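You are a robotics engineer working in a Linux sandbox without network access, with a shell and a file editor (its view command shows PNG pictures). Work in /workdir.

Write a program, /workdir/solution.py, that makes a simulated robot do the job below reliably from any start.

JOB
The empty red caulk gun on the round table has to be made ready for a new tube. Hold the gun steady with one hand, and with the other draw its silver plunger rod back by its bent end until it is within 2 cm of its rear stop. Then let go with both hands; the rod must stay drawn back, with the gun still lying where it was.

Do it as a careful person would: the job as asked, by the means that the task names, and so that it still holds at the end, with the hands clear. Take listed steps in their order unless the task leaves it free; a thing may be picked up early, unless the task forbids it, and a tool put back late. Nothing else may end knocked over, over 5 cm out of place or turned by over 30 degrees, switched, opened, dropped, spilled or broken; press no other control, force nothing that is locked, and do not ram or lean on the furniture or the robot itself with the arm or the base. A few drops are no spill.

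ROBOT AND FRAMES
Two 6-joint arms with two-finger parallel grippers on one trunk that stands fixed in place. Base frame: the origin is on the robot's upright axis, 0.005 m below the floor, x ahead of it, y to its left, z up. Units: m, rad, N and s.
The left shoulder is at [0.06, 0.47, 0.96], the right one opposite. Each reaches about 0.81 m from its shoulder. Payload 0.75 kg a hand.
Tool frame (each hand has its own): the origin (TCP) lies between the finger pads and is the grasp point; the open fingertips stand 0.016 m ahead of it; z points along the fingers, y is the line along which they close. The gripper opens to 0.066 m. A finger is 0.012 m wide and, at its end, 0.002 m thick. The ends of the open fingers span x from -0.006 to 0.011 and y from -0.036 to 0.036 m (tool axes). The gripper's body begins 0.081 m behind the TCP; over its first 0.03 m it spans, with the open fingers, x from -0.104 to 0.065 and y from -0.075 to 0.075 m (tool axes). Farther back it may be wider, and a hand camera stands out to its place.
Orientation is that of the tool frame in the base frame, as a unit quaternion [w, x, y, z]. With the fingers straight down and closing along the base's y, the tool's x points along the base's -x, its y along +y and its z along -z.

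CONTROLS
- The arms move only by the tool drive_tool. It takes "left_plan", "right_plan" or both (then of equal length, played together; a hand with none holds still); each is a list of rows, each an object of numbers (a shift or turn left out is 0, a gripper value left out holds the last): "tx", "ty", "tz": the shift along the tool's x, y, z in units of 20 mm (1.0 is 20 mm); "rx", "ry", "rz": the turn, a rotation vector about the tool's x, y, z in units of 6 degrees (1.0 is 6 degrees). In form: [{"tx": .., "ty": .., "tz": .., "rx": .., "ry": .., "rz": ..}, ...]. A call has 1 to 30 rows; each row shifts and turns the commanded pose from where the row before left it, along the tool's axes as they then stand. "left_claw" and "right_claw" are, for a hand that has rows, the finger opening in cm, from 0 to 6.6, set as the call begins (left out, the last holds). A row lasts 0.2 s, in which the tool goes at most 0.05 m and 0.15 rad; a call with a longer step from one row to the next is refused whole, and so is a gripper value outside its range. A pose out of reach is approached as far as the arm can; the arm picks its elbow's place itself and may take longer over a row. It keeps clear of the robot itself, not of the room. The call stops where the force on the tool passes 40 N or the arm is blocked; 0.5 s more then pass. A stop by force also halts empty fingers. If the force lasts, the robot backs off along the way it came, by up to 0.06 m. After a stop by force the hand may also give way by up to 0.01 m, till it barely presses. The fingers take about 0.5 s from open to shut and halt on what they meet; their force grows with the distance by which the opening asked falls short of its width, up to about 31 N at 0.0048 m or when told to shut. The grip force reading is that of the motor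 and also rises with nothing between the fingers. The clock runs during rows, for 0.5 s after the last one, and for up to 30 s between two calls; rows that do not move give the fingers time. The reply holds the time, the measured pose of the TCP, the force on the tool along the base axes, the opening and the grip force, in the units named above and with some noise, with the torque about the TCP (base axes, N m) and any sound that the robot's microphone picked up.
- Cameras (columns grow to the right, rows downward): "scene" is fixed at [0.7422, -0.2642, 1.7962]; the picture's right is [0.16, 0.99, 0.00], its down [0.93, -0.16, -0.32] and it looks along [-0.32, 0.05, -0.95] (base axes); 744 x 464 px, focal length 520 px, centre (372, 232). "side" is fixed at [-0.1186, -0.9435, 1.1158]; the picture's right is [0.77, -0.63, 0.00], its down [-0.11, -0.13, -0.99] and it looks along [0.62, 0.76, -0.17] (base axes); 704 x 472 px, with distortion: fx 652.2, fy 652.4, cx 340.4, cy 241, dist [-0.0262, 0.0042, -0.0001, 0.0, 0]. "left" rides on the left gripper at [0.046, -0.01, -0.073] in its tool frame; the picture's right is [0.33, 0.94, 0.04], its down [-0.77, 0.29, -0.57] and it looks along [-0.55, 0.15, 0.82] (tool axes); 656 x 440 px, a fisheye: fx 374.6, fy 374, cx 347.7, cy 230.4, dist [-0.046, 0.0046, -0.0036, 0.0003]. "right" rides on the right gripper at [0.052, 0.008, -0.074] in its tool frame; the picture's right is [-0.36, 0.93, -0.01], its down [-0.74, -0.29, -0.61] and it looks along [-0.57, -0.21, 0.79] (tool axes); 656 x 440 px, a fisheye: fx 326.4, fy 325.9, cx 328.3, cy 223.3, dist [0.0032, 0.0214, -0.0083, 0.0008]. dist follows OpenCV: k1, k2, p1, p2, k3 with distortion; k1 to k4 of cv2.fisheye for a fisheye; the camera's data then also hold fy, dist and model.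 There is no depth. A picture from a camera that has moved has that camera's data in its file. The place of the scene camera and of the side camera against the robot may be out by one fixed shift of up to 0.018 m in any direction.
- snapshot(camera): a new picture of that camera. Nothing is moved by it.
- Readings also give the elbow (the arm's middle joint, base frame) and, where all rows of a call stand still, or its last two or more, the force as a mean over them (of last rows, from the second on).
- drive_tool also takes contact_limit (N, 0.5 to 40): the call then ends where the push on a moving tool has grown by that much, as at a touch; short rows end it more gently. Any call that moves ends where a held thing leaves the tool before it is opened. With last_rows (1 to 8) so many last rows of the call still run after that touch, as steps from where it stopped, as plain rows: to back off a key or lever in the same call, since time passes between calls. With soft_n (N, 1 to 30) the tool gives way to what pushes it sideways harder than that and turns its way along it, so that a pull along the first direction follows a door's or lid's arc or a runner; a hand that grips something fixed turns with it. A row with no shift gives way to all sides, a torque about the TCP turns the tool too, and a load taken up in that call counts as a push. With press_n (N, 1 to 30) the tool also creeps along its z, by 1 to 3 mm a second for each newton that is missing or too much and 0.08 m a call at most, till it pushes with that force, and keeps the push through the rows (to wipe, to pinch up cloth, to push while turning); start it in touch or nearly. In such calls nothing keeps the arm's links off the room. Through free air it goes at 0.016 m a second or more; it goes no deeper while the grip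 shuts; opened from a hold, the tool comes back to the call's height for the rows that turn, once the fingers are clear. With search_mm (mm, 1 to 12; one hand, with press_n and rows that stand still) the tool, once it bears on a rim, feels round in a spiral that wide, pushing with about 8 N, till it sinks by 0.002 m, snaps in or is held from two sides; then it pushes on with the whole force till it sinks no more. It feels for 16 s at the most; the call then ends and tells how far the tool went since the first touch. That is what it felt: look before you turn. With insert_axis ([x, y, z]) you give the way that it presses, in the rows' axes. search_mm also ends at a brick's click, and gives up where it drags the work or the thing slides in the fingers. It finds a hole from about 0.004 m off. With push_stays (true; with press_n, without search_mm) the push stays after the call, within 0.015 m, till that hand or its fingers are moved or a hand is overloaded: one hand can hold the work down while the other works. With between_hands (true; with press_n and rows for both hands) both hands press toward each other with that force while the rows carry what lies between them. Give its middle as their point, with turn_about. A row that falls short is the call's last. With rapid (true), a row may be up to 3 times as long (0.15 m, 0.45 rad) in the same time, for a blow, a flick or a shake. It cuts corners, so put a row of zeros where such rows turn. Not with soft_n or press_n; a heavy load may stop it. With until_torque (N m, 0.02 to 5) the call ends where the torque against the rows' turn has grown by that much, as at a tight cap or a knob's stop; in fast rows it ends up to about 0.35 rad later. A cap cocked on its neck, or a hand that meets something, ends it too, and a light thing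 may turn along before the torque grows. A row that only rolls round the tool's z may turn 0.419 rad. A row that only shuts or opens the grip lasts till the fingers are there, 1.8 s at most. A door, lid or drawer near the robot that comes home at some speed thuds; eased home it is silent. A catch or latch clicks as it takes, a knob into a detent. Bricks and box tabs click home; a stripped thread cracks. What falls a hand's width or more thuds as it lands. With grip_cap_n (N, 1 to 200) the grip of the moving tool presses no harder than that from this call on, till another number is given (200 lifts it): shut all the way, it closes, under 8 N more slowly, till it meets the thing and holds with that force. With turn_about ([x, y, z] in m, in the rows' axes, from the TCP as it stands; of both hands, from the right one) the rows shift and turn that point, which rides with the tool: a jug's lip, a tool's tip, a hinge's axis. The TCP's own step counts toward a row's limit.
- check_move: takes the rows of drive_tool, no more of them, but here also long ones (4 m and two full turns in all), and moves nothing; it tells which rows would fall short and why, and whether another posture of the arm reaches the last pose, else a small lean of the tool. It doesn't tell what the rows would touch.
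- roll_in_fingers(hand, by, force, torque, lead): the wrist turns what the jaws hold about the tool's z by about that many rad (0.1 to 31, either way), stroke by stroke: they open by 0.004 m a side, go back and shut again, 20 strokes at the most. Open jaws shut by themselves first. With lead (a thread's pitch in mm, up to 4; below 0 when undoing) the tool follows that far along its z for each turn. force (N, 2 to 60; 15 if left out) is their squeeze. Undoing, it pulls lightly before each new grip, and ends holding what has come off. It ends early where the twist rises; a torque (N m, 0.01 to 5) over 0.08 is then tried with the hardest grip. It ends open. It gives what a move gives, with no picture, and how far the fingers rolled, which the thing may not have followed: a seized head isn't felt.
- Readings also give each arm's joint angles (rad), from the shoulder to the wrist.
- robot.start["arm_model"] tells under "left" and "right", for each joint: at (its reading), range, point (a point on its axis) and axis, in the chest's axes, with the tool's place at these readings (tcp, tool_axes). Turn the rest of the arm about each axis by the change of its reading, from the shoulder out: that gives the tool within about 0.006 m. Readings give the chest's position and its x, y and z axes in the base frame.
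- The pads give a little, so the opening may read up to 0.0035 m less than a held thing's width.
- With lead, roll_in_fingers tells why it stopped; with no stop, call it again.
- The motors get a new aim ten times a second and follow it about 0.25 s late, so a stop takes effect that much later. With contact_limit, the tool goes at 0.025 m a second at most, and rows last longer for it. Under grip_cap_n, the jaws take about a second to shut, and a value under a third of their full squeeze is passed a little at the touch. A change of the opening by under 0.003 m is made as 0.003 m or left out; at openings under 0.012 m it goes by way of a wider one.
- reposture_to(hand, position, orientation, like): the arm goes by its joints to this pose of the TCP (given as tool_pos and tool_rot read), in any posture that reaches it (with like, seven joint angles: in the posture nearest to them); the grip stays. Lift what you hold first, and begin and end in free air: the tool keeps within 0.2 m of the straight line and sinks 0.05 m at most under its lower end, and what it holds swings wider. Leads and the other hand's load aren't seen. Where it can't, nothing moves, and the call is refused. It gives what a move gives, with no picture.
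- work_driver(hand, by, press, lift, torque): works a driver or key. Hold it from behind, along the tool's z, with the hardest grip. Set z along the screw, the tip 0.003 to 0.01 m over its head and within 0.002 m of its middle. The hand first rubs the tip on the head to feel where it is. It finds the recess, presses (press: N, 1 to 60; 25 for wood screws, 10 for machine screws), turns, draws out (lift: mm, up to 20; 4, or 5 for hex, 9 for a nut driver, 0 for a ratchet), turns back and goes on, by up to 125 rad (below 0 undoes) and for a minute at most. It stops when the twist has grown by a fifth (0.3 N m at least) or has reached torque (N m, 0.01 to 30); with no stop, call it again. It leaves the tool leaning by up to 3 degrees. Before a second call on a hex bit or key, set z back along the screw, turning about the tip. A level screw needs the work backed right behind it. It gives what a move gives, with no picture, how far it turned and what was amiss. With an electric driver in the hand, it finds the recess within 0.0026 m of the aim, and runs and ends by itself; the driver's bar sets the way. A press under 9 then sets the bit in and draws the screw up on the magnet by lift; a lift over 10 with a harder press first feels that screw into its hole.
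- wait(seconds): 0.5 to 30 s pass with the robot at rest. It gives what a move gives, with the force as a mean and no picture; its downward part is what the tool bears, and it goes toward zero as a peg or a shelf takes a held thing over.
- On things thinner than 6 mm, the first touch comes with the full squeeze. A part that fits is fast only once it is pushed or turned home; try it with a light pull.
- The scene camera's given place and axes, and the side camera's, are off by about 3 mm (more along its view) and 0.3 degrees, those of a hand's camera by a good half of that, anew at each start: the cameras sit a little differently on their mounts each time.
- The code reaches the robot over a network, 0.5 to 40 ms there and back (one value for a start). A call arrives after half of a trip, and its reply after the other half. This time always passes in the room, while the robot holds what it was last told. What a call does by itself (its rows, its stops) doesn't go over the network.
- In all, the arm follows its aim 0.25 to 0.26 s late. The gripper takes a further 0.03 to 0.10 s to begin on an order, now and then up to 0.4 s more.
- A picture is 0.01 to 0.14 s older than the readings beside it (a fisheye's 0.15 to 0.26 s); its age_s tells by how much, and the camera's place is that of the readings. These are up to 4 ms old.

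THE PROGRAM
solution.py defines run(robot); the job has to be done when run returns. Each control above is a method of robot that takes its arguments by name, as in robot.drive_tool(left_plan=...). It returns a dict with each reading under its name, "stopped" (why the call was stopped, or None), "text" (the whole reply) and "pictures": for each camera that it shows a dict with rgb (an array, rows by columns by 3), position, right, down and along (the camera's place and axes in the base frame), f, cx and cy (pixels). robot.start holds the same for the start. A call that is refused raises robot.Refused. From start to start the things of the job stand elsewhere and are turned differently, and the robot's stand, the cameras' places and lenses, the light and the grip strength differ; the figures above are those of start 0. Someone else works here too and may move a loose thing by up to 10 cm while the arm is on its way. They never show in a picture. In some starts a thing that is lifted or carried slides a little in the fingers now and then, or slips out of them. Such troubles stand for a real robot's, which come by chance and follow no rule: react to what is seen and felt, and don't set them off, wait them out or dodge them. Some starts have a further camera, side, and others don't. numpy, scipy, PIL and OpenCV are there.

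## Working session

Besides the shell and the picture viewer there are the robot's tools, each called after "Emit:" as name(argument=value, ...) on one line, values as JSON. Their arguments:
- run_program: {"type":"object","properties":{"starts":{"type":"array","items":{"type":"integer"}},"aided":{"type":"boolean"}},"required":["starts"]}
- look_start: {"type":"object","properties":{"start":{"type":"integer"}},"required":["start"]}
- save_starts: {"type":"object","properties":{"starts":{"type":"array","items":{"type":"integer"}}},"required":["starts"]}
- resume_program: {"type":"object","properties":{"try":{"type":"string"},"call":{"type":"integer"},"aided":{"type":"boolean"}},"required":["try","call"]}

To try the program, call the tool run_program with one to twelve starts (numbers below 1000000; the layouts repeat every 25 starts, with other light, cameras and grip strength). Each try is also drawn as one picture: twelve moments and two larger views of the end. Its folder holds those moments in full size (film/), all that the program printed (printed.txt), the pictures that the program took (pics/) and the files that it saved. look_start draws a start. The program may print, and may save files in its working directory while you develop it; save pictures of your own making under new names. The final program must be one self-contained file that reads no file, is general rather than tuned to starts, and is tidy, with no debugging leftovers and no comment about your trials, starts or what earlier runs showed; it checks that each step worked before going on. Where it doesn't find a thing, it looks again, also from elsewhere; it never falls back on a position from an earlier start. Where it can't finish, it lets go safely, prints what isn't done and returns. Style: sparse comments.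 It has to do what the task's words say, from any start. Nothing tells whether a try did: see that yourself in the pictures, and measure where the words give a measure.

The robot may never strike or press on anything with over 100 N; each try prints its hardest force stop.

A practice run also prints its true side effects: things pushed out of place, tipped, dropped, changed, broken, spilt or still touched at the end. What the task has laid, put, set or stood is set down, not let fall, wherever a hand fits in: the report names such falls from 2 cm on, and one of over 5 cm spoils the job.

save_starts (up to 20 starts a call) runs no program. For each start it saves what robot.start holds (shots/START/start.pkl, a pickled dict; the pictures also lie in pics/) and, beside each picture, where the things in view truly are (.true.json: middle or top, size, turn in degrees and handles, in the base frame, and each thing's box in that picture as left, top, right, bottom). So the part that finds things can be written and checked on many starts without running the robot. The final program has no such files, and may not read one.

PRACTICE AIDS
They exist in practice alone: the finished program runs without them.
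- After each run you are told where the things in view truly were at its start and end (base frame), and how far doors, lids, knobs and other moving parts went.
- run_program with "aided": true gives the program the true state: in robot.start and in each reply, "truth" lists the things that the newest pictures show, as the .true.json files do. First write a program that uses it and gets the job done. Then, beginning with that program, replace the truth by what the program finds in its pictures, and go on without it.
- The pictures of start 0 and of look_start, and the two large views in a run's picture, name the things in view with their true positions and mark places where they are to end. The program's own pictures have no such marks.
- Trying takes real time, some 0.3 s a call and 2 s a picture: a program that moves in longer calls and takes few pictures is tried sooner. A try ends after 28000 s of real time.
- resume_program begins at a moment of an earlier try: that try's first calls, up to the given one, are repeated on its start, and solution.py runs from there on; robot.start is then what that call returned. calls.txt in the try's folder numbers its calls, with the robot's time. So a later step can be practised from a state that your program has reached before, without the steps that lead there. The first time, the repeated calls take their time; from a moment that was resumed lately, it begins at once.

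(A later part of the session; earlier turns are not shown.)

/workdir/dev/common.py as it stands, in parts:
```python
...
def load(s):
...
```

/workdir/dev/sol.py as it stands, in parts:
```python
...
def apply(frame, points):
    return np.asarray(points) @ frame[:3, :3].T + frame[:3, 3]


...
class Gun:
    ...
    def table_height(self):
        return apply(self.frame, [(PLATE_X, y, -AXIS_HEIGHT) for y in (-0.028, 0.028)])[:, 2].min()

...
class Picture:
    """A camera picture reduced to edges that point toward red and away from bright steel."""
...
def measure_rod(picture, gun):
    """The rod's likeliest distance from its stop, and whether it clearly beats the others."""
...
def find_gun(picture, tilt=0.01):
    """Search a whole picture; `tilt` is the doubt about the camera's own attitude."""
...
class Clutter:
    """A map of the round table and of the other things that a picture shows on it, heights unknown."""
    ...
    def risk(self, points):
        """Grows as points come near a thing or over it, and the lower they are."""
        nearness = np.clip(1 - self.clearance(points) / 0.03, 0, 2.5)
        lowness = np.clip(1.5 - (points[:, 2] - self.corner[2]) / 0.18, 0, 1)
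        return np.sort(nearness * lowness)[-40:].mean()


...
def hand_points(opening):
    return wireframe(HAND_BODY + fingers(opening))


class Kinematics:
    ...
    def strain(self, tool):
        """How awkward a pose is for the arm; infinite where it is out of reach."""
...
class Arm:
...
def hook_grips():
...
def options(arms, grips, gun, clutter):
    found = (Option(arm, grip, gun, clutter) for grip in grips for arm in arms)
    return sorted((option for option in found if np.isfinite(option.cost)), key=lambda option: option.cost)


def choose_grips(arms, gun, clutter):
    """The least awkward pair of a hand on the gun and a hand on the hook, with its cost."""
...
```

View /workdir/runs/022_start214/film.png

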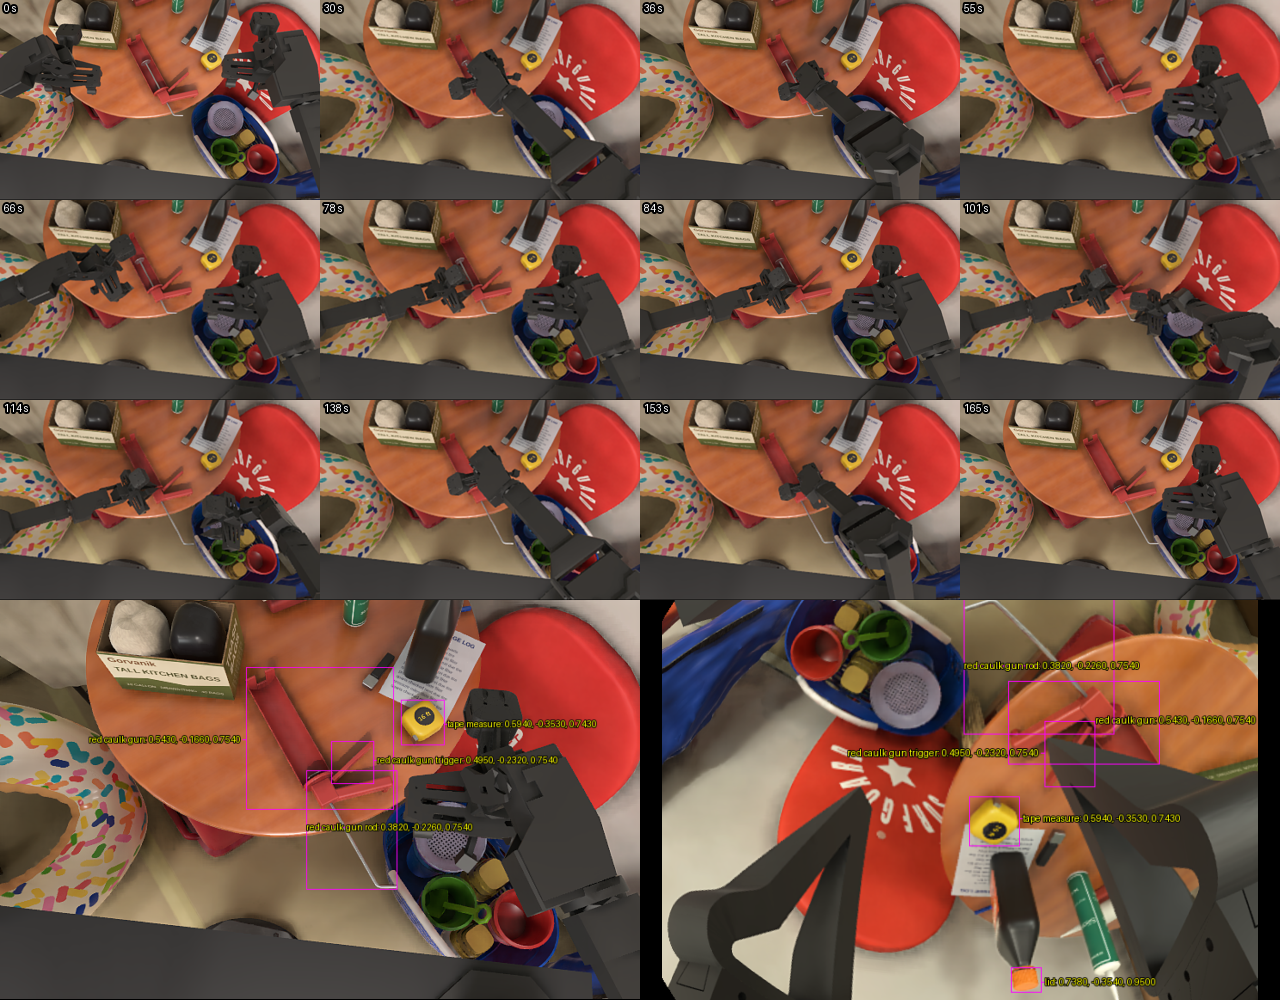

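Emit:
run_program(starts=[533059,249664,649394,81623,121187,880478,156722,601635,957342,97546,833879,354256])

```text
start 533059: the program ran to its end; ended at 74 s after 42 calls; force stops 0; side effects: none; picture: runs/023_start533059/film.png
truly, at the start (base frame, m): red caulk gun middle [0.52, -0.188, 0.765], turned 26.0 degrees; red caulk gun rod middle [0.454, -0.174, 0.765], slid to 0.12 (shut 0.0, open 0.16); red caulk gun trigger middle [0.462, -0.247, 0.765], turned to -0.0 degrees (shut 0.0, open 24.0); trash bag roll middle [0.657, 0.049, 0.81], turned -89.0 degrees; tape measure middle [0.581, -0.371, 0.752], turned -49.0 degrees; rag bundle middle [0.642, 0.145, 0.818]; rag box middle [0.652, 0.097, 0.798], turned -89.0 degrees; lid middle [0.725, -0.37, 0.941], turned -11.0 degrees
truly, at the end (base frame, m): red caulk gun middle [0.523, -0.189, 0.765], turned 25.0 degrees; red caulk gun rod middle [0.356, -0.222, 0.765], slid to 0.0074 (shut 0.0, open 0.16); red caulk gun trigger middle [0.465, -0.247, 0.765], turned to -0.0 degrees (shut 0.0, open 24.0); tape measure middle [0.581, -0.371, 0.752], turned -49.0 degrees; lid middle [0.725, -0.37, 0.941], turned -11.0 degrees; rag bundle middle [0.642, 0.145, 0.818]
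truly, parts that move: red caulk gun rod slides from 0 (shut) to 160 (open) mm: 120 at the start, 5.6 to 120.1 on the way, 7.4 at the end; red caulk gun trigger turns from 0 (shut) to 24 (open) degrees: -0 at the start, -0 to -0 on the way, -0 at the end

start 249664: the program ran to its end; ended at 76 s after 42 calls; force stops 0; side effects: none; picture: runs/023_start249664/film.png
truly, at the start (base frame, m): red caulk gun middle [0.541, -0.175, 0.754], turned 33.0 degrees; red caulk gun rod middle [0.474, -0.169, 0.754], slid to 0.12 (shut 0.0, open 0.16); red caulk gun trigger middle [0.491, -0.24, 0.754], turned to -0.0 degrees (shut 0.0, open 24.0); tape measure middle [0.594, -0.353, 0.743], turned -50.0 degrees; lid middle [0.738, -0.354, 0.95], turned -12.0 degrees; motor oil bottle middle [0.738, -0.354, 0.841], turned -12.0 degrees; trash bag roll middle [0.676, 0.066, 0.799], turned -90.0 degrees; service leaflet middle [0.722, -0.374, 0.724], its own corners [[0.656, -0.271, 0.724], [0.603, -0.401, 0.724], [0.788, -0.476, 0.724], [0.841, -0.347, 0.724]], 100% lying open; chuck key middle [0.697, -0.267, 0.732], turned 150.0 degrees; rag bundle middle [0.662, 0.162, 0.807]; rag box middle [0.671, 0.114, 0.786], turned -90.0 degrees
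truly, at the end (base frame, m): red caulk gun middle [0.539, -0.177, 0.754], turned 33.0 degrees; red caulk gun rod middle [0.376, -0.233, 0.754], slid to 0.0061 (shut 0.0, open 0.16); red caulk gun trigger middle [0.489, -0.242, 0.754], turned to -0.0 degrees (shut 0.0, open 24.0); tape measure middle [0.594, -0.353, 0.743], turned -50.0 degrees; lid middle [0.738, -0.354, 0.95], turned -12.0 degrees
truly, parts that move: red caulk gun rod slides from 0 (shut) to 160 (open) mm: 120 at the start, 2 to 120 on the way, 6.1 at the end; red caulk gun trigger turns from 0 (shut) to 24 (open) degrees: -0 at the start, -0 to -0 on the way, -0 at the end

start 649394: the program ran to its end; ended at 77 s after 46 calls; force stops 0; side effects: tape yellow was pushed out of place; picture: runs/023_start649394/film.png
truly, at the start (base frame, m): red caulk gun middle [0.564, 0.011, 0.767], turned 130.0 degrees; red caulk gun rod middle [0.566, -0.056, 0.767], slid to 0.12 (shut 0.0, open 0.16); tape measure middle [0.655, -0.279, 0.754], turned -45.0 degrees; lid middle [0.798, -0.266, 0.963], turned -7.0 degrees; red caulk gun trigger middle [0.635, -0.031, 0.767], turned to -0.0 degrees (shut 0.0, open 24.0); motor oil bottle middle [0.798, -0.266, 0.854], turned -7.0 degrees; chuck key middle [0.75, -0.184, 0.745], turned 155.0 degrees
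truly, at the end (base frame, m): red caulk gun middle [0.564, 0.007, 0.767], turned 129.0 degrees; red caulk gun rod middle [0.641, -0.154, 0.767], slid to 0.0 (shut 0.0, open 0.16); rag bundle middle [0.672, 0.24, 0.82]
truly, parts that move: red caulk gun rod slides from 0 (shut) to 160 (open) mm: 120 at the start, -0 to 121.6 on the way, 0 at the end; red caulk gun trigger turns from 0 (shut) to 24 (open) degrees: -0 at the start, -0 to -0 on the way, -0 at the end

start 81623: the program ran to its end; ended at 84 s after 46 calls; force stops 0; side effects: none; picture: runs/023_start81623/film.png
truly, at the start (base frame, m): red caulk gun middle [0.506, -0.09, 0.759], turned 108.0 degrees; red caulk gun rod middle [0.483, -0.153, 0.759], slid to 0.12 (shut 0.0, open 0.16); tape measure middle [0.604, -0.346, 0.748], turned -49.0 degrees; lid middle [0.748, -0.344, 0.93], turned -11.0 degrees; red caulk gun trigger middle [0.556, -0.155, 0.759], turned to -0.0 degrees (shut 0.0, open 24.0); trash bag roll middle [0.675, 0.074, 0.805], turned -89.0 degrees; motor oil bottle middle [0.748, -0.344, 0.833], turned -11.0 degrees; rag bundle middle [0.659, 0.17, 0.812]; rag box middle [0.67, 0.122, 0.792], turned -89.0 degrees; chuck key middle [0.705, -0.259, 0.737], turned 151.0 degrees; service leaflet middle [0.732, -0.364, 0.73], its own corners [[0.664, -0.263, 0.73], [0.614, -0.394, 0.73], [0.801, -0.465, 0.73], [0.851, -0.334, 0.729]], 100% lying open
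truly, at the end (base frame, m): red caulk gun middle [0.504, -0.101, 0.759], turned 106.0 degrees; red caulk gun rod middle [0.513, -0.279, 0.759], slid to 0.0 (shut 0.0, open 0.16); red caulk gun trigger middle [0.552, -0.168, 0.759], turned to -0.0 degrees (shut 0.0, open 24.0); tape measure middle [0.604, -0.346, 0.748], turned -49.0 degrees; lid middle [0.748, -0.344, 0.93], turned -11.0 degrees
truly, parts that move: red caulk gun rod slides from 0 (shut) to 160 (open) mm: 120 at the start, -0 to 120 on the way, 0 at the end; red caulk gun trigger turns from 0 (shut) to 24 (open) degrees: -0 at the start, -0 to -0 on the way, -0 at the end

start 121187: the program ran to its end; ended at 67 s after 42 calls; force stops 0; side effects: none; picture: runs/023_start121187/film.png
truly, at the start (base frame, m): red caulk gun middle [0.552, -0.145, 0.763], turned -31.0 degrees; red caulk gun rod middle [0.528, -0.082, 0.763], slid to 0.12 (shut 0.0, open 0.16); red caulk gun trigger middle [0.472, -0.129, 0.763], turned to -0.0 degrees (shut 0.0, open 24.0); rag bundle middle [0.668, 0.163, 0.816]; trash bag roll middle [0.693, 0.069, 0.807], turned -83.0 degrees; rag box middle [0.683, 0.116, 0.794], turned -83.0 degrees; tape measure middle [0.663, -0.357, 0.751], turned -43.0 degrees
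truly, at the end (base frame, m): red caulk gun middle [0.551, -0.144, 0.763], turned -31.0 degrees; red caulk gun rod middle [0.425, -0.018, 0.763], slid to 0.0 (shut 0.0, open 0.16); red caulk gun trigger middle [0.471, -0.127, 0.763], turned to -0.0 degrees (shut 0.0, open 24.0); tape measure middle [0.663, -0.357, 0.751], turned -43.0 degrees
truly, parts that move: red caulk gun rod slides from 0 (shut) to 160 (open) mm: 120 at the start, -0 to 120.6 on the way, 0 at the end; red caulk gun trigger turns from 0 (shut) to 24 (open) degrees: -0 at the start, -0 to -0 on the way, -0 at the end

start 880478: the program ran to its end; ended at 71 s after 42 calls; force stops 0; side effects: none; picture: runs/023_start880478/film.png
truly, at the start (base frame, m): red caulk gun middle [0.55, -0.033, 0.748], turned -25.0 degrees; red caulk gun rod middle [0.52, 0.027, 0.754], slid to 0.12 (shut 0.0, open 0.16); red caulk gun trigger middle [0.469, -0.024, 0.741], turned to -0.0 degrees (shut 0.0, open 24.0); rag bundle middle [0.678, 0.282, 0.808]; trash bag roll middle [0.706, 0.19, 0.799], turned -81.0 degrees; rag box middle [0.694, 0.236, 0.786], turned -81.0 degrees
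truly, at the end (base frame, m): red caulk gun middle [0.548, -0.031, 0.748], turned -26.0 degrees; red caulk gun rod middle [0.411, 0.081, 0.752], slid to 0.0015 (shut 0.0, open 0.16); rag bundle middle [0.678, 0.282, 0.808]
truly, parts that move: red caulk gun rod slides from 0 (shut) to 160 (open) mm: 120 at the start, 1.5 to 120 on the way, 1.5 at the end; red caulk gun trigger turns from 0 (shut) to 24 (open) degrees: -0 at the start, -0 to -0 on the way, -0 at the end

start 156722: the program ran to its end; ended at 75 s after 42 calls; force stops 0; side effects: none; picture: runs/023_start156722/film.png
truly, at the start (base frame, m): red caulk gun middle [0.513, -0.142, 0.752], turned 39.0 degrees; red caulk gun rod middle [0.446, -0.143, 0.752], slid to 0.12 (shut 0.0, open 0.16); red caulk gun trigger middle [0.47, -0.212, 0.752], turned to -0.0 degrees (shut 0.0, open 24.0); trash bag roll middle [0.623, 0.137, 0.793], turned -81.0 degrees; rag bundle middle [0.597, 0.227, 0.805]; tape measure middle [0.609, -0.293, 0.742], turned -41.0 degrees; rag box middle [0.611, 0.181, 0.781], turned -81.0 degrees; lid middle [0.751, -0.271, 0.93], turned -3.0 degrees
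truly, at the end (base frame, m): red caulk gun middle [0.512, -0.143, 0.752], turned 39.0 degrees; red caulk gun rod middle [0.357, -0.214, 0.752], slid to 0.0075 (shut 0.0, open 0.16); red caulk gun trigger middle [0.469, -0.213, 0.752], turned to -0.0 degrees (shut 0.0, open 24.0); rag bundle middle [0.597, 0.227, 0.805]; tape measure middle [0.609, -0.293, 0.742], turned -41.0 degrees; rag box middle [0.611, 0.181, 0.781], turned -81.0 degrees
truly, parts that move: red caulk gun rod slides from 0 (shut) to 160 (open) mm: 120 at the start, 3.7 to 120 on the way, 7.5 at the end; red caulk gun trigger turns from 0 (shut) to 24 (open) degrees: -0 at the start, -0 to -0 on the way, -0 at the end

start 601635: the program ran to its end; ended at 116 s after 67 calls; force stops 0; side effects: none; picture: runs/023_start601635/film.png
truly, at the start (base frame, m): red caulk gun middle [0.565, -0.091, 0.758], turned 39.0 degrees; red caulk gun rod middle [0.498, -0.092, 0.758], slid to 0.12 (shut 0.0, open 0.16); red caulk gun trigger middle [0.523, -0.161, 0.758], turned to -0.0 degrees (shut 0.0, open 24.0); tape measure middle [0.658, -0.265, 0.746], turned -41.0 degrees; lid middle [0.8, -0.242, 0.944], turned -3.0 degrees; trash bag roll middle [0.671, 0.159, 0.808], turned -81.0 degrees; motor oil bottle middle [0.8, -0.242, 0.84], turned -3.0 degrees; rag bundle middle [0.639, 0.254, 0.811]; rag box middle [0.659, 0.208, 0.794], turned -81.0 degrees; service leaflet middle [0.787, -0.264, 0.728], its own corners [[0.705, -0.174, 0.728], [0.674, -0.31, 0.728], [0.869, -0.355, 0.728], [0.9, -0.219, 0.728]], 100% lying open
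truly, at the end (base frame, m): red caulk gun middle [0.562, -0.095, 0.758], turned 39.0 degrees; red caulk gun rod middle [0.409, -0.166, 0.758], slid to 0.0092 (shut 0.0, open 0.16); red caulk gun trigger middle [0.52, -0.165, 0.758], turned to -0.0 degrees (shut 0.0, open 24.0); rag bundle middle [0.639, 0.254, 0.811]
truly, parts that move: red caulk gun rod slides from 0 (shut) to 160 (open) mm: 120 at the start, 9.2 to 120 on the way, 9.2 at the end; red caulk gun trigger turns from 0 (shut) to 24 (open) degrees: -0 at the start, -0 to -0 on the way, -0 at the end

start 957342: the program ran to its end; ended at 71 s after 42 calls; force stops 0; side effects: none; picture: runs/023_start957342/film.png
truly, at the start (base frame, m): red caulk gun middle [0.558, -0.114, 0.753], turned -19.0 degrees; red caulk gun rod middle [0.522, -0.058, 0.753], slid to 0.12 (shut 0.0, open 0.16); red caulk gun trigger middle [0.476, -0.115, 0.753], turned to -0.0 degrees (shut 0.0, open 24.0); tape measure middle [0.639, -0.35, 0.741], turned -49.0 degrees; rag bundle middle [0.694, 0.166, 0.807]; lid middle [0.783, -0.348, 0.931], turned -11.0 degrees; trash bag roll middle [0.712, 0.068, 0.802], turned -89.0 degrees; rag box middle [0.706, 0.118, 0.789], turned -89.0 degrees; chuck key middle [0.741, -0.262, 0.731], turned 151.0 degrees; motor oil bottle middle [0.783, -0.348, 0.831], turned -11.0 degrees
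truly, at the end (base frame, m): red caulk gun middle [0.557, -0.113, 0.753], turned -20.0 degrees; red caulk gun rod middle [0.414, -0.018, 0.753], slid to 0.0067 (shut 0.0, open 0.16); red caulk gun trigger middle [0.475, -0.113, 0.753], turned to -0.0 degrees (shut 0.0, open 24.0); tape measure middle [0.639, -0.35, 0.741], turned -49.0 degrees
truly, parts that move: red caulk gun rod slides from 0 (shut) to 160 (open) mm: 120 at the start, 6.7 to 123.7 on the way, 6.7 at the end; red caulk gun trigger turns from 0 (shut) to 24 (open) degrees: -0 at the start, -0 to -0 on the way, -0 at the end

start 97546: the program ran to its end; ended at 77 s after 46 calls; force stops 0; side effects: none; picture: runs/023_start97546/film.png
truly, at the start (base frame, m): red caulk gun middle [0.58, -0.021, 0.761], turned 72.0 degrees; red caulk gun rod middle [0.524, -0.058, 0.761], slid to 0.12 (shut 0.0, open 0.16); red caulk gun trigger middle [0.582, -0.103, 0.761], turned to -0.0 degrees (shut 0.0, open 24.0); tape measure middle [0.692, -0.195, 0.748], turned -38.0 degrees; trash bag roll middle [0.685, 0.234, 0.801], turned -78.0 degrees; rag bundle middle [0.656, 0.323, 0.814]; rag box middle [0.672, 0.277, 0.789], turned -78.0 degrees; lid middle [0.833, -0.167, 0.944], turned 0.0 degrees
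truly, at the end (base frame, m): red caulk gun middle [0.581, -0.022, 0.761], turned 71.0 degrees; red caulk gun rod middle [0.488, -0.164, 0.761], slid to 0.0079 (shut 0.0, open 0.16); rag bundle middle [0.656, 0.323, 0.814]; rag box middle [0.672, 0.277, 0.789], turned -78.0 degrees; trash bag roll middle [0.685, 0.234, 0.801], turned -78.0 degrees
truly, parts that move: red caulk gun rod slides from 0 (shut) to 160 (open) mm: 120 at the start, 4.8 to 124.8 on the way, 7.9 at the end; red caulk gun trigger turns from 0 (shut) to 24 (open) degrees: -0 at the start, -0 to -0 on the way, -0 at the end

start 833879: the program ran to its end; ended at 74 s after 42 calls; force stops 0; side effects: none; picture: runs/023_start833879/film.png
truly, at the start (base frame, m): red caulk gun middle [0.511, 0.012, 0.757], turned -35.0 degrees; red caulk gun rod middle [0.492, 0.076, 0.763], slid to 0.12 (shut 0.0, open 0.16); red caulk gun trigger middle [0.433, 0.034, 0.75], turned to -0.0 degrees (shut 0.0, open 24.0); rag bundle middle [0.64, 0.261, 0.817]; trash bag roll middle [0.676, 0.168, 0.812], turned -78.0 degrees; rag box middle [0.661, 0.216, 0.799], turned -78.0 degrees
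truly, at the end (base frame, m): red caulk gun middle [0.513, 0.013, 0.757], turned -34.0 degrees; red caulk gun rod middle [0.396, 0.142, 0.761], slid to 0.0039 (shut 0.0, open 0.16); rag bundle middle [0.64, 0.261, 0.817]; red caulk gun trigger middle [0.434, 0.034, 0.75], turned to -0.0 degrees (shut 0.0, open 24.0); rag box middle [0.661, 0.216, 0.799], turned -78.0 degrees
truly, parts that move: red caulk gun rod slides from 0 (shut) to 160 (open) mm: 120 at the start, 3.9 to 121.3 on the way, 3.9 at the end; red caulk gun trigger turns from 0 (shut) to 24 (open) degrees: -0 at the start, -0 to -0 on the way, -0 at the end

start 354256: the program ran to its end; ended at 72 s after 42 calls; force stops 0; side effects: none; picture: runs/023_start354256/film.png
truly, at the start (base frame, m): red caulk gun middle [0.506, -0.156, 0.744], turned -49.0 degrees; red caulk gun rod middle [0.503, -0.089, 0.751], slid to 0.12 (shut 0.0, open 0.16); red caulk gun trigger middle [0.436, -0.115, 0.738], turned to -0.0 degrees (shut 0.0, open 24.0); tape measure middle [0.643, -0.393, 0.739], turned -48.0 degrees; rag bundle middle [0.688, 0.124, 0.804]; trash bag roll middle [0.706, 0.029, 0.796], turned -87.0 degrees; lid middle [0.787, -0.388, 0.942], turned -10.0 degrees; rag box middle [0.7, 0.077, 0.783], turned -88.0 degrees; chuck key middle [0.743, -0.303, 0.729], turned 152.0 degrees
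truly, at the end (base frame, m): red caulk gun middle [0.507, -0.156, 0.744], turned -50.0 degrees; red caulk gun rod middle [0.428, 0.0, 0.748], slid to 0.0027 (shut 0.0, open 0.16); red caulk gun trigger middle [0.437, -0.115, 0.738], turned to -0.0 degrees (shut 0.0, open 24.0); tape measure middle [0.643, -0.393, 0.739], turned -48.0 degrees
truly, parts that move: red caulk gun rod slides from 0 (shut) to 160 (open) mm: 120 at the start, 2.3 to 120 on the way, 2.7 at the end; red caulk gun trigger turns from 0 (shut) to 24 (open) degrees: -0 at the start, -0 to -0 on the way, -0 at the end
```

View /workdir/runs/023_start649394/film.png

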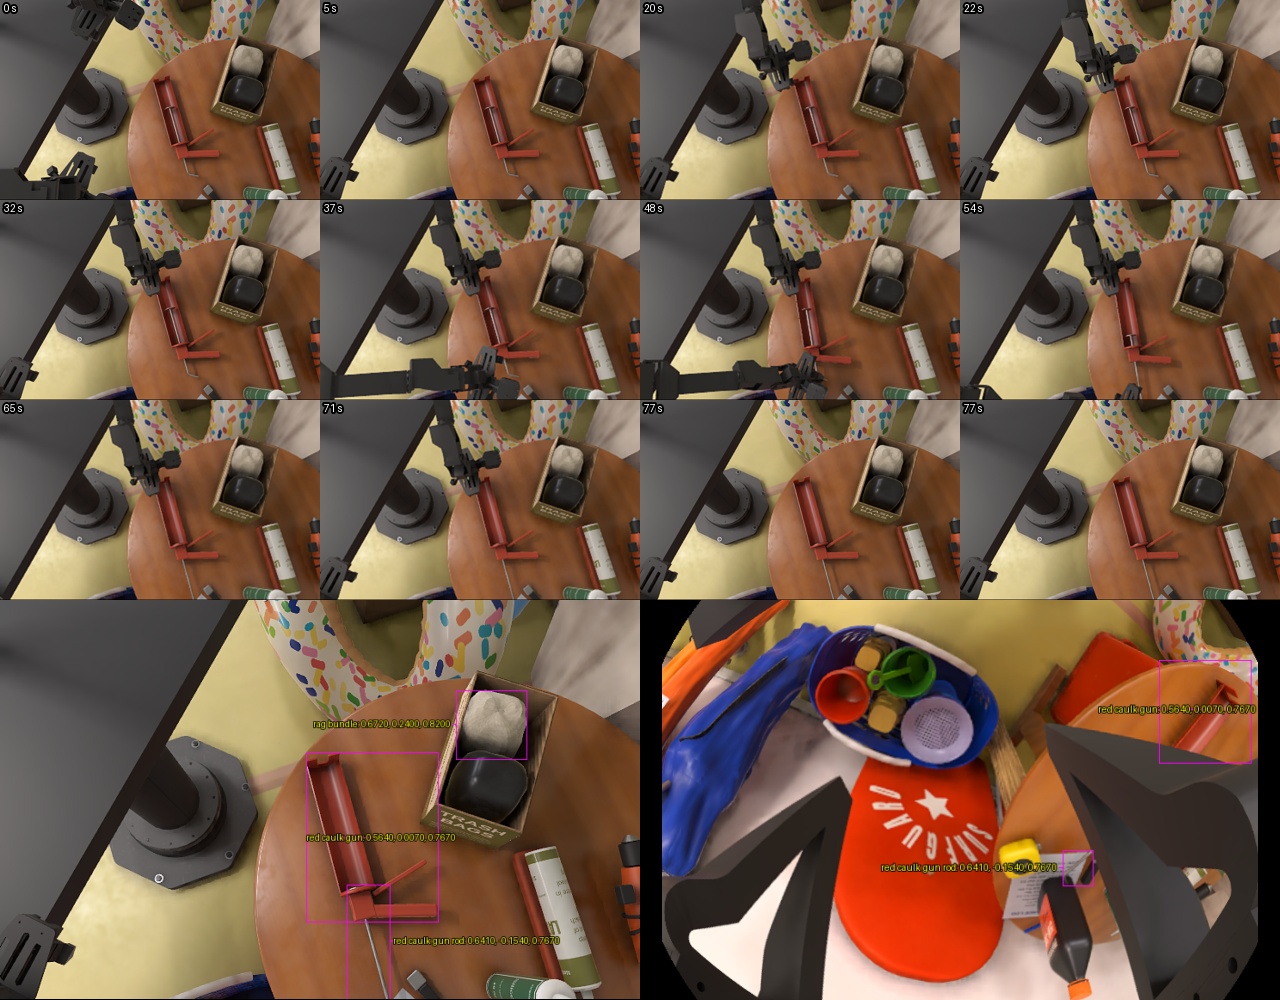

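```bash
cd /workdir; ls runs/023_start649394 runs/023_start649394/film runs/023_start649394/pics | tr '\n' ' '; echo; cut -c1-200 runs/023_start649394/calls.txt; ls dev; cat dev/debug.py
```

```text
runs/023_start649394: calls.txt film film.png pics printed.txt solution.py  runs/023_start649394/film: 00_0s.png 01_5s.png 02_20s.png 03_22s.png 04_32s.png 05_37s.png 06_48s.png 07_54s.png 08_65s.png 09_71s.png 10_77s.png 11_77s.png  runs/023_start649394/pics: 000_left.json 000_left.png 000_right.json 000_right.png 000_scene.json 000_scene.png 000_side.json 000_side.png 003_scene.json 003_scene.png 007_left.json 007_left.png 009_left.json 009_left.png 012_left.json 012_left.png 014_left.json 014_left.png 015_scene.json 015_scene.png 018_left.json 018_left.png 020_left.json 020_left.png 022_scene.json 022_scene.png 026_right.json 026_right.png 028_right.json 028_right.png 030_right.json 030_right.png 033_right.json 033_right.png 035_right.json 035_right.png 057_scene.json 057_scene.png 
1 3.0 s drive_tool
2 4.7 s drive_tool
3 4.7 s snapshot
4 14.6 s drive_tool
5 16.3 s drive_tool
6 16.3 s snapshot
7 18.6 s drive_tool
8 18.6 s snapshot
9 20.1 s drive_tool
10 20.1 s snapshot
11 21.9 s drive_tool
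12 21.9 s snapshot
13 22.0 s snapshot
14 27.8 s drive_tool
15 27.8 s snapshot
16 29.6 s drive_tool
17 29.6 s snapshot
18 31.5 s drive_tool
19 31.5 s snapshot
20 35.1 s drive_tool
21 36.6 s drive_tool
22 36.6 s snapshot
23 38.8 s drive_tool
24 38.8 s snapshot
25 40.8 s drive_tool
26 40.8 s snapshot
27 42.3 s drive_tool
28 42.3 s snapshot
29 43.9 s drive_tool
30 44.0 s snapshot
31 45.9 s drive_tool
32 48.0 s drive_tool
33 49.9 s drive_tool
34 52.3 s drive_tool
35 54.4 s drive_tool
36 56.5 s drive_tool
37 59.4 s drive_tool
38 61.2 s drive_tool
39 63.3 s drive_tool
40 64.8 s drive_tool
41 68.5 s drive_tool
42 70.7 s drive_tool
43 72.8 s drive_tool
44 74.3 s drive_tool
45 77.4 s drive_tool
46 77.4 s snapshot
a.txt
b.txt
build.sh
calib.py
common.py
debug.py
fault_blind.py
fault_front.py
fault_short.py
fault_stale.py
guns.pkl
kin.py
lib0.py
m0.png
m1.png
p.pkl
sol.py
src
src_bak1
t1.py
t10.py
t11.py
t12.py
t13.py
t14.py
t15.py
t16.py
t17.py
t18.py
t2.py
t3.py
t4.py
t5.py
t6.py
t7.py
t8.py
t9.py
v.png
v73.png
vis.py


import pickle as _pk
np.set_printoptions(precision=4, suppress=True, linewidth=200)
_S = dict(n=0, call=0, truth='', depth=0)
_M = []
_go = Arm.go
def _mv(self, tool, *a, **k):
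    _S['mv'] = dict(target=self.model.solve_near(tool), start=self.joints, slack=self.aim - self.joints)
    return _go(self, tool, *a, **k)
Arm.go = _mv
_miss = Arm.miss
def _ms(self, tool):
    goal = self.model.forward(self.model.solve_near(tool)); d = inv(goal) @ self.tool
    print('   miss', ((apply(d, 0.008 * Z) - 0.008 * Z) * 1e3).round(1), np.degrees(turn_vector(d)).round(1), '' if np.allclose(goal, tool, atol=2e-3) else 'GAVE %s %s' % (((inv(tool) @ goal)[:3, 3] * 1e3).round(), np.degrees(turn_vector(inv(tool) @ goal)).round()))
    return _miss(self, tool)
Arm.miss = _ms
_cg = choose_grips
def choose_grips(arms, gun, cl):
    c, p = _cg(arms, gun, cl)
    print('plan', f'{c:.1f}', *([p[0].arm.name, p[0].grip.part.name, f'gap {gap(p[0].solids, p[1].swept):.3f} risk {cl.risk(p[0].swept):.1f} {cl.risk(p[1].swept):.1f}'] if p else []))
    return c, p
_ci = Clutter.__init__
def _cl(self, picture, gun):
    _ci(self, picture, gun)
    px = project(picture.camera, self.corner + self.CELL * np.indices((self.CELLS, self.CELLS, 1))[..., 0].transpose(1, 2, 0))
    im = cv2.remap(picture.camera['rgb'], np.float32(px), None, 1); m = self.distance < 0; im[m] = im[m] * .4 + [0, 150, 150]
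    cv2.imwrite(f"clutter{_S['call']:03d}.jpg", im[..., ::-1])
Clutter.__init__ = _cl
class _Spy:
    def __init__(s, r): s._r = r; s.start = r.start; s.Refused = r.Refused
    def __getattr__(s, k):
        f = getattr(s._r, k)
        def g(**a):
            rep = f(**a); _S['call'] += 1
            T = {t['name']: t for t in rep.get('truth') or []}
            if 'red caulk gun' in T and 'red caulk gun rod' in T and k == 'snapshot':
                t = T['red caulk gun']; x = f"{t['centre']} yaw {t['yaw']} tilt {t['tilt']} rod {T['red caulk gun rod']['now']}"
                if x != _S['truth']: print('   TRUE', x)
                _S['truth'] = x
            if k == 'drive_tool':
                h = 'left' if 'left_plan' in a else 'right'; o = 'right' if h == 'left' else 'left'
                _M.append(dict(call=_S['call'], hand=h, rows=a[h + '_plan'], claw=a.get(h + '_claw'), rep={q: rep[q] for q in rep if q not in ('pictures', 'truth', 'text')}, **_S.pop('mv', {})))
                _pk.dump(_M, open('moves.pkl', 'wb'))
                extra = [f'{q}: {rep[q]}' for q in rep if ' ' in q and not any(w in q for w in ('joint angles', 'chest', 'joints allow', 'mean force'))]
                print(_S['call'], h[0], len(a[h + '_plan']), rep[h + '_tool_pos'], 'F', np.round(rep[h + '_ft_force']).astype(int), np.round(rep[o + '_ft_force']).astype(int), 'w', rep[h + '_width'], rep[o + '_width'], rep['stopped'] or '', *extra)
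            return rep
        return g
_fit = fit
def fit(picture, gun, spread, centre=X * 0):
    g = _fit(picture, gun, spread, centre)
    if not _S['depth']: _log(picture, gun, spread, centre, g)
    return g
def _log(picture, gun, spread, centre, g):
    n = _S['call']; im = picture.camera['rgb'].copy()
    if g is not None:
        print(f'{n}  fit m {g.match:.2f} rod {g.rod:.4f}', g.frame[:3, 3], Rotation.from_matrix(g.frame[:3, :3]).as_euler('xyz', degrees=True).round(1), f'len {Outline(picture, g).lengths.sum():.0f}')
        for q in Outline(picture, g).pixels: cv2.circle(im, (int(q[0] * 4), int(q[1] * 4)), 3, (0, 255, 0), -1, cv2.LINE_AA, 2)
    cv2.putText(im, str(n), (5, 25), 0, .9, (255, 255, 0), 2)
    cv2.imwrite(f'fit{n:03d}.jpg', im[..., ::-1])
    _pk.dump(dict(camera=picture.camera, screens=[s.corners for s in picture.screens], prior=gun and (gun.frame, gun.rod), spread=spread, centre=centre, out=g and (g.frame, g.rod, g.match)), open(f'fit{n:03d}.pkl', 'wb'))
_find = find_gun
def find_gun(picture, *a, **k):
    _S['depth'] += 1
    g = _find(picture, *a, **k)
    _S['depth'] -= 1
    _log(picture, None, None, None, g)
    return g
def _sb(self, *a):
    print('SETBACK', *a); Exception.__init__(self, *a)
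Setback.__init__ = _sb
_run = run
def run(robot):
    import contextlib
    with open('log.txt', 'w') as f, contextlib.redirect_stdout(f):
        _pk.dump({q: v for q, v in robot.start.items() if q != 'pictures'}, open('start.pkl', 'wb'))
        try: _run(_Spy(robot))
        finally: f.flush()
    print(*[l for l in open('log.txt') if l[0] not in ' 0123456789'], sep='', end='')
_sv = Job.survey
def _survey(self):
    g = _sv(self); print(f'survey rod {g.rod:.3f} m {g.match:.2f}', '' if self.home is None else f'off {norm(g.way_to(self.home)):.3f}'); return g
Job.survey = _survey
_cs = clearing_swing
def clearing_swing(*a):
    r = _cs(*a)
    if r: print('swing', np.degrees(r))
    return r
```

```bash
cd /workdir/runs/023_start649394/pics; python -c "
import cv2,numpy as np
ims=[cv2.resize(cv2.imread(n+'.png'),(656,440)) for n in ['003_scene','000_right','026_right','035_right']]
cv2.imwrite('/workdir/dev/v.png',np.vstack([np.hstack(ims[:2]),np.hstack(ims[2:])]))"; cat /workdir/dev/common.py; ls /workdir/shots | tr '\n' ' '; cat 003_scene.json
```

```text
import pickle, json, glob, os, numpy as np, cv2
def load(s):
    st=pickle.load(open(f'/workdir/shots/{s}/start.pkl','rb'))
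    T={}
    for f in sorted(glob.glob(f'/workdir/shots/{s}/pics/*.true.json')):
        for t in json.load(open(f))['things']:
            T.setdefault(t['name'],t)
    for t in json.load(open(f'/workdir/shots/{s}/pics/000_scene.true.json'))['things']:
        T[t['name']]=t
    return st,T
def grid(ims,n):
    h=max(i.shape[0] for i in ims); w=max(i.shape[1] for i in ims)
    r=(len(ims)+n-1)//n
    out=np.zeros((r*h,n*w,3),np.uint8)
    for k,i in enumerate(ims):
        out[k//n*h:k//n*h+i.shape[0],k%n*w:k%n*w+i.shape[1]]=i
    return out
def save(name,rgb): cv2.imwrite(name,np.ascontiguousarray(rgb[...,::-1]))
def project(p,P):
    P=np.asarray(P,float)
    d=P-np.asarray(p['position'])
    x=d@np.asarray(p['right']);y=d@np.asarray(p['down']);z=d@np.asarray(p['along'])
    k=p.get('dist');m=p.get('model')
    if m=='fisheye':
        r=np.hypot(x,y)+1e-12;t=np.arctan2(r,z);t2=t*t
        s=t*(1+t2*(k[0]+t2*(k[1]+t2*(k[2]+t2*k[3]))))/r
        a,b=x*s,y*s
    else:
        a,b=x/z,y/z
        if k is not None:
            r2=a*a+b*b;s=1+r2*(k[0]+r2*(k[1]+r2*k[4]))
            a,b=a*s+2*k[2]*a*b+k[3]*(r2+2*a*a),b*s+k[2]*(r2+2*b*b)+2*k[3]*a*b
    return np.stack([p['cx']+p['f']*a,p['cy']+p.get('fy',p['f'])*b],-1)
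def gunframe(T):
    g=T['red caulk gun'];r=T['red caulk gun rod'];t=T['red caulk gun trigger']
    z=-np.array(t['axis'],float);z/=np.linalg.norm(z)
    x=np.array(r['axis'],float);x-=z*(x@z);x/=np.linalg.norm(x)
    R=np.stack([x,np.cross(z,x),z],1)
    return R,np.array(t["pivot"])+R[:,1]*0.013
0 1 10 11 12 13 14 15 16 17 18 19 2 20 21 22 23 24 25 26 27 28 29 3 30 31 32 33 34 35 36 37 38 39 4 5 6 7 8 9 {"position": [0.5718, -0.1859, 1.6544], "right": [0.9078, 0.4193, 0.0], "down": [0.4042, -0.8751, -0.2661], "along": [-0.1116, 0.2416, -0.9639], "f": 637.4, "cx": 372.0, "cy": 232.0, "age_s": 0.02}
```

View /workdir/dev/v.png

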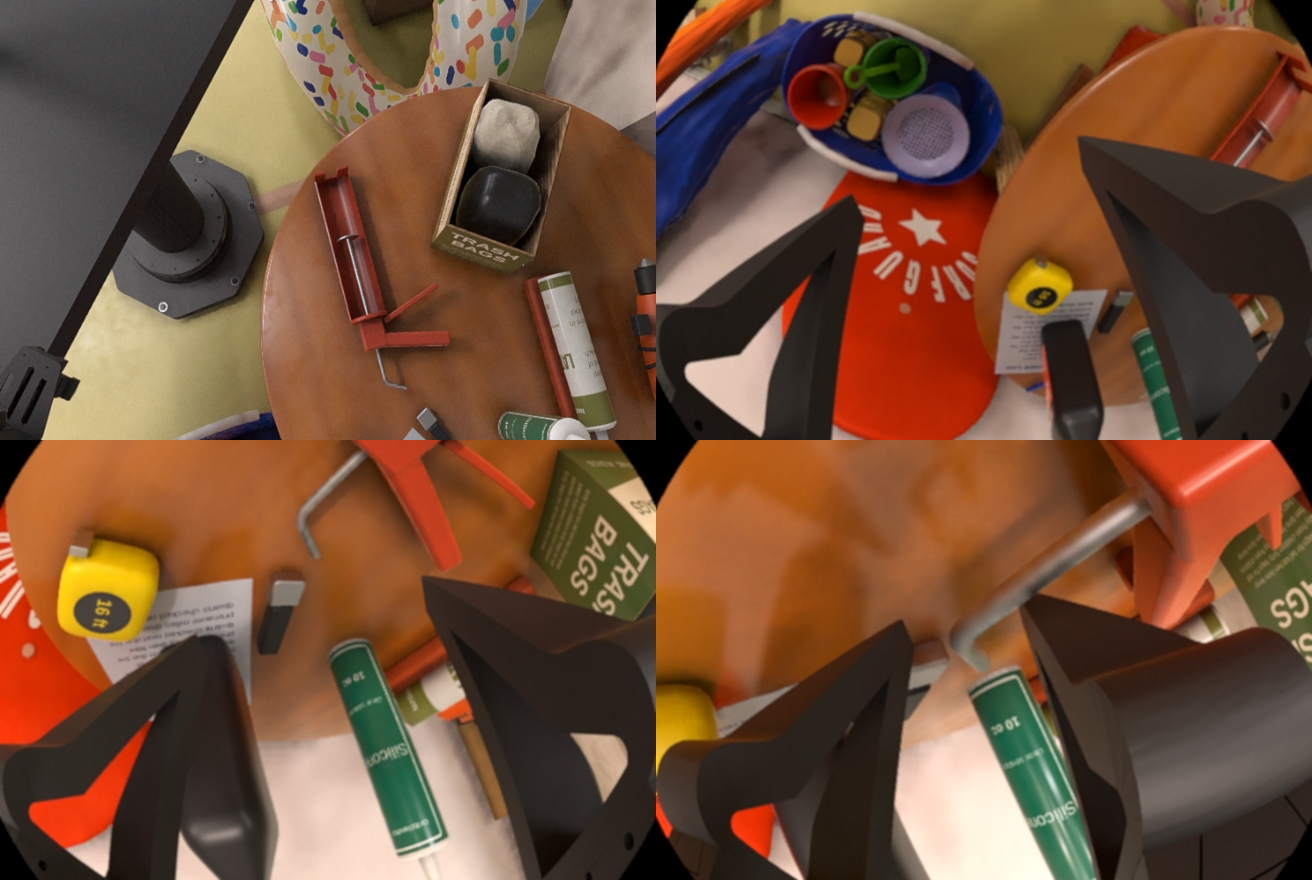

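```bash
cd /workdir/dev; cat > t19.py <<'E'
import sys,json,pickle,numpy as np,cv2
from sol import *
import common
np.set_printoptions(precision=3,suppress=True,linewidth=200)
def cam(path):
    c=json.load(open(path+'.json')); c['rgb']=cv2.imread(path+'.png')[...,::-1].copy(); return c
st,T=common.load(19)
for k,t in T.items(): print(k,t.get('centre'),t.get('size'),t.get('yaw'))
class R: start=st
arms=[Arm(R,n,dict(st)) for n in('left','right')]
for run in ['023_start649394','020_start219','022_start244']:
    p=Picture(cam(f'/workdir/runs/{run}/pics/003_scene'))
    g=find_gun(p); g.rod=measure_rod(p,g)[0]
    cl=Clutter(p,g)
    c,(h,pl)=choose_grips(arms,g,cl)
    print(run,c,h.grip.part.name,'pull approach',pl.tools[0][:3,2],'x',pl.tools[0][:3,0],'cost',pl.cost,pl.grip.cost,'risk',cl.risk(pl.swept),'table',g.table_height(),cl.centre,cl.radius)
    end=apply(pl.tools[4],hand_points(0.006)); d=norm(end[:,:2]-[.655,-.279],axis=1)
    print(' end',pl.tools[4][:3,3],'lowest over tape',end[d<0.045][:,2].min() if (d<.045).any() else None, 'nearest below top', d[end[:,2]<0.775].min())
    ops=options([arms[1]],hook_grips(),g,cl)
    for o in ops[:6]: print('   ',o.tools[0][:3,2],o.tools[0][:3,0],round(o.cost,2),round(o.grip.cost,2),round(max(o.arm.model.strain(t) for t in o.tools),2),round(cl.risk(o.swept),2))
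    o=min(ops,key=lambda o:o.tools[0][2,2]); print('   most upright',o.tools[0][:3,2],o.tools[0][:3,0],round(o.cost,2),round(max(o.arm.model.strain(t) for t in o.tools),2),round(cl.risk(o.swept),2))
E
python t19.py
```

```text
red caulk gun [0.564, 0.011, 0.767] [0.304, 0.147, 0.06] 130.0
red caulk gun rod [0.566, -0.056, 0.767] None None
tape measure [0.655, -0.279, 0.754] [0.071, 0.065, 0.035] -45.0
rag bundle [0.672, 0.239, 0.82] None None
trash bag roll [0.698, 0.142, 0.817] [0.099, 0.104, 0.157] -85.0
lid [0.798, -0.266, 0.963] [0.037, 0.037, 0.023] -7.0
rag box [0.688, 0.193, 0.804] [0.236, 0.134, 0.134] -85.0
red caulk gun trigger [0.635, -0.031, 0.767] None None
motor oil bottle [0.798, -0.266, 0.854] [0.109, 0.065, 0.234] -7.0
chuck key [0.75, -0.184, 0.745] [0.085, 0.024, 0.016] 155.0
service leaflet [0.784, -0.288, 0.737] None None
023_start649394 7.070953717768901 front plate pull approach [ 0.653  0.322 -0.685] x [-0.728  0.021 -0.685] cost 6.415073572998753 0.6378688770333677 risk 0.7956744304594883 table 0.7251999611308311 [0.785 0.02 ] 0.39356410516640955
 end [ 0.738 -0.235  0.767] lowest over tape 0.7601736346965183 nearest below top 0.004147577898520675
    [ 0.653  0.322 -0.685] [-0.728  0.021 -0.685] 6.42 0.64 2.1 0.8
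    [ 0.623  0.451 -0.639] [-0.75   0.115 -0.651] 6.48 0.77 2.2 0.75
    [ 0.681  0.185 -0.708] [-0.708 -0.078 -0.702] 6.66 0.59 2.11 0.86
    [ 0.751  0.193 -0.631] [-0.633 -0.058 -0.772] 7.78 0.81 2.35 0.84
    [ 0.681  0.185 -0.708] [0.708 0.078 0.702] 9.31 0.59 4.85 0.86
    [ 0.751  0.193 -0.631] [0.633 0.058 0.772] 9.79 0.81 2.59 0.84
   most upright [ 0.681  0.185 -0.708] [-0.708 -0.078 -0.702] 6.66 2.11 0.86
020_start219 8.042073104532717 front plate pull approach [ 0.637  0.145 -0.758] x [-0.749 -0.119 -0.652] cost 7.38619295976257 0.5921762640653614 risk 1.162681455540654 table 0.73326324524939 [0.775 0.019] 0.389485427293255
 end [ 0.729 -0.235  0.775] lowest over tape 0.7810767759127201 nearest below top 0.08181224963558609
    [ 0.637  0.145 -0.758] [-0.749 -0.119 -0.652] 7.39 0.59 1.61 1.16
    [ 0.61   0.282 -0.741] [-0.768 -0.019 -0.64 ] 7.59 0.64 1.5 1.24
    [ 0.582  0.414 -0.7  ] [-0.789  0.077 -0.61 ] 7.77 0.77 1.56 1.24
    [ 0.687  0.283 -0.67 ] [-0.7    0.011 -0.714] 7.98 0.85 1.65 1.25
    [ 0.711  0.156 -0.685] [-0.678 -0.103 -0.728] 8.31 0.81 1.52 1.18
    [ 0.554  0.537 -0.636] [-0.809  0.166 -0.564] 8.6 1.0 1.81 1.28
   most upright [ 0.637  0.145 -0.758] [-0.749 -0.119 -0.652] 7.39 1.61 1.16
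022_start244 13.8301873169481 front plate pull approach [ 0.646  0.256 -0.72 ] x [-0.741 -0.019 -0.671] cost 13.17123468952784 0.8517103057236372 risk 2.5 table 0.7281371149087333 [ 0.784 -0.005] 0.38802590094383843
 end [ 0.739 -0.26   0.764] lowest over tape 0.7623316412721342 nearest below top 0.009219692704686571
    [ 0.646  0.256 -0.72 ] [-0.741 -0.019 -0.671] 13.17 0.85 1.83 2.5
    [ 0.622  0.379 -0.686] [-0.762  0.092 -0.641] 13.38 0.99 1.88 2.5
    [ 0.67   0.129 -0.731] [-0.719 -0.133 -0.682] 13.94 0.81 1.86 2.5
    [ 0.599  0.494 -0.63 ] [-0.783  0.195 -0.591] 14.36 1.22 2.07 2.5
    [ 0.741  0.142 -0.656] [-0.645 -0.119 -0.755] 15.94 1.05 2.02 2.5
    [ 0.67   0.129 -0.731] [0.719 0.133 0.682] 16.63 0.81 4.66 2.5
   most upright [ 0.67   0.129 -0.731] [-0.719 -0.133 -0.682] 13.94 1.86 2.5
```

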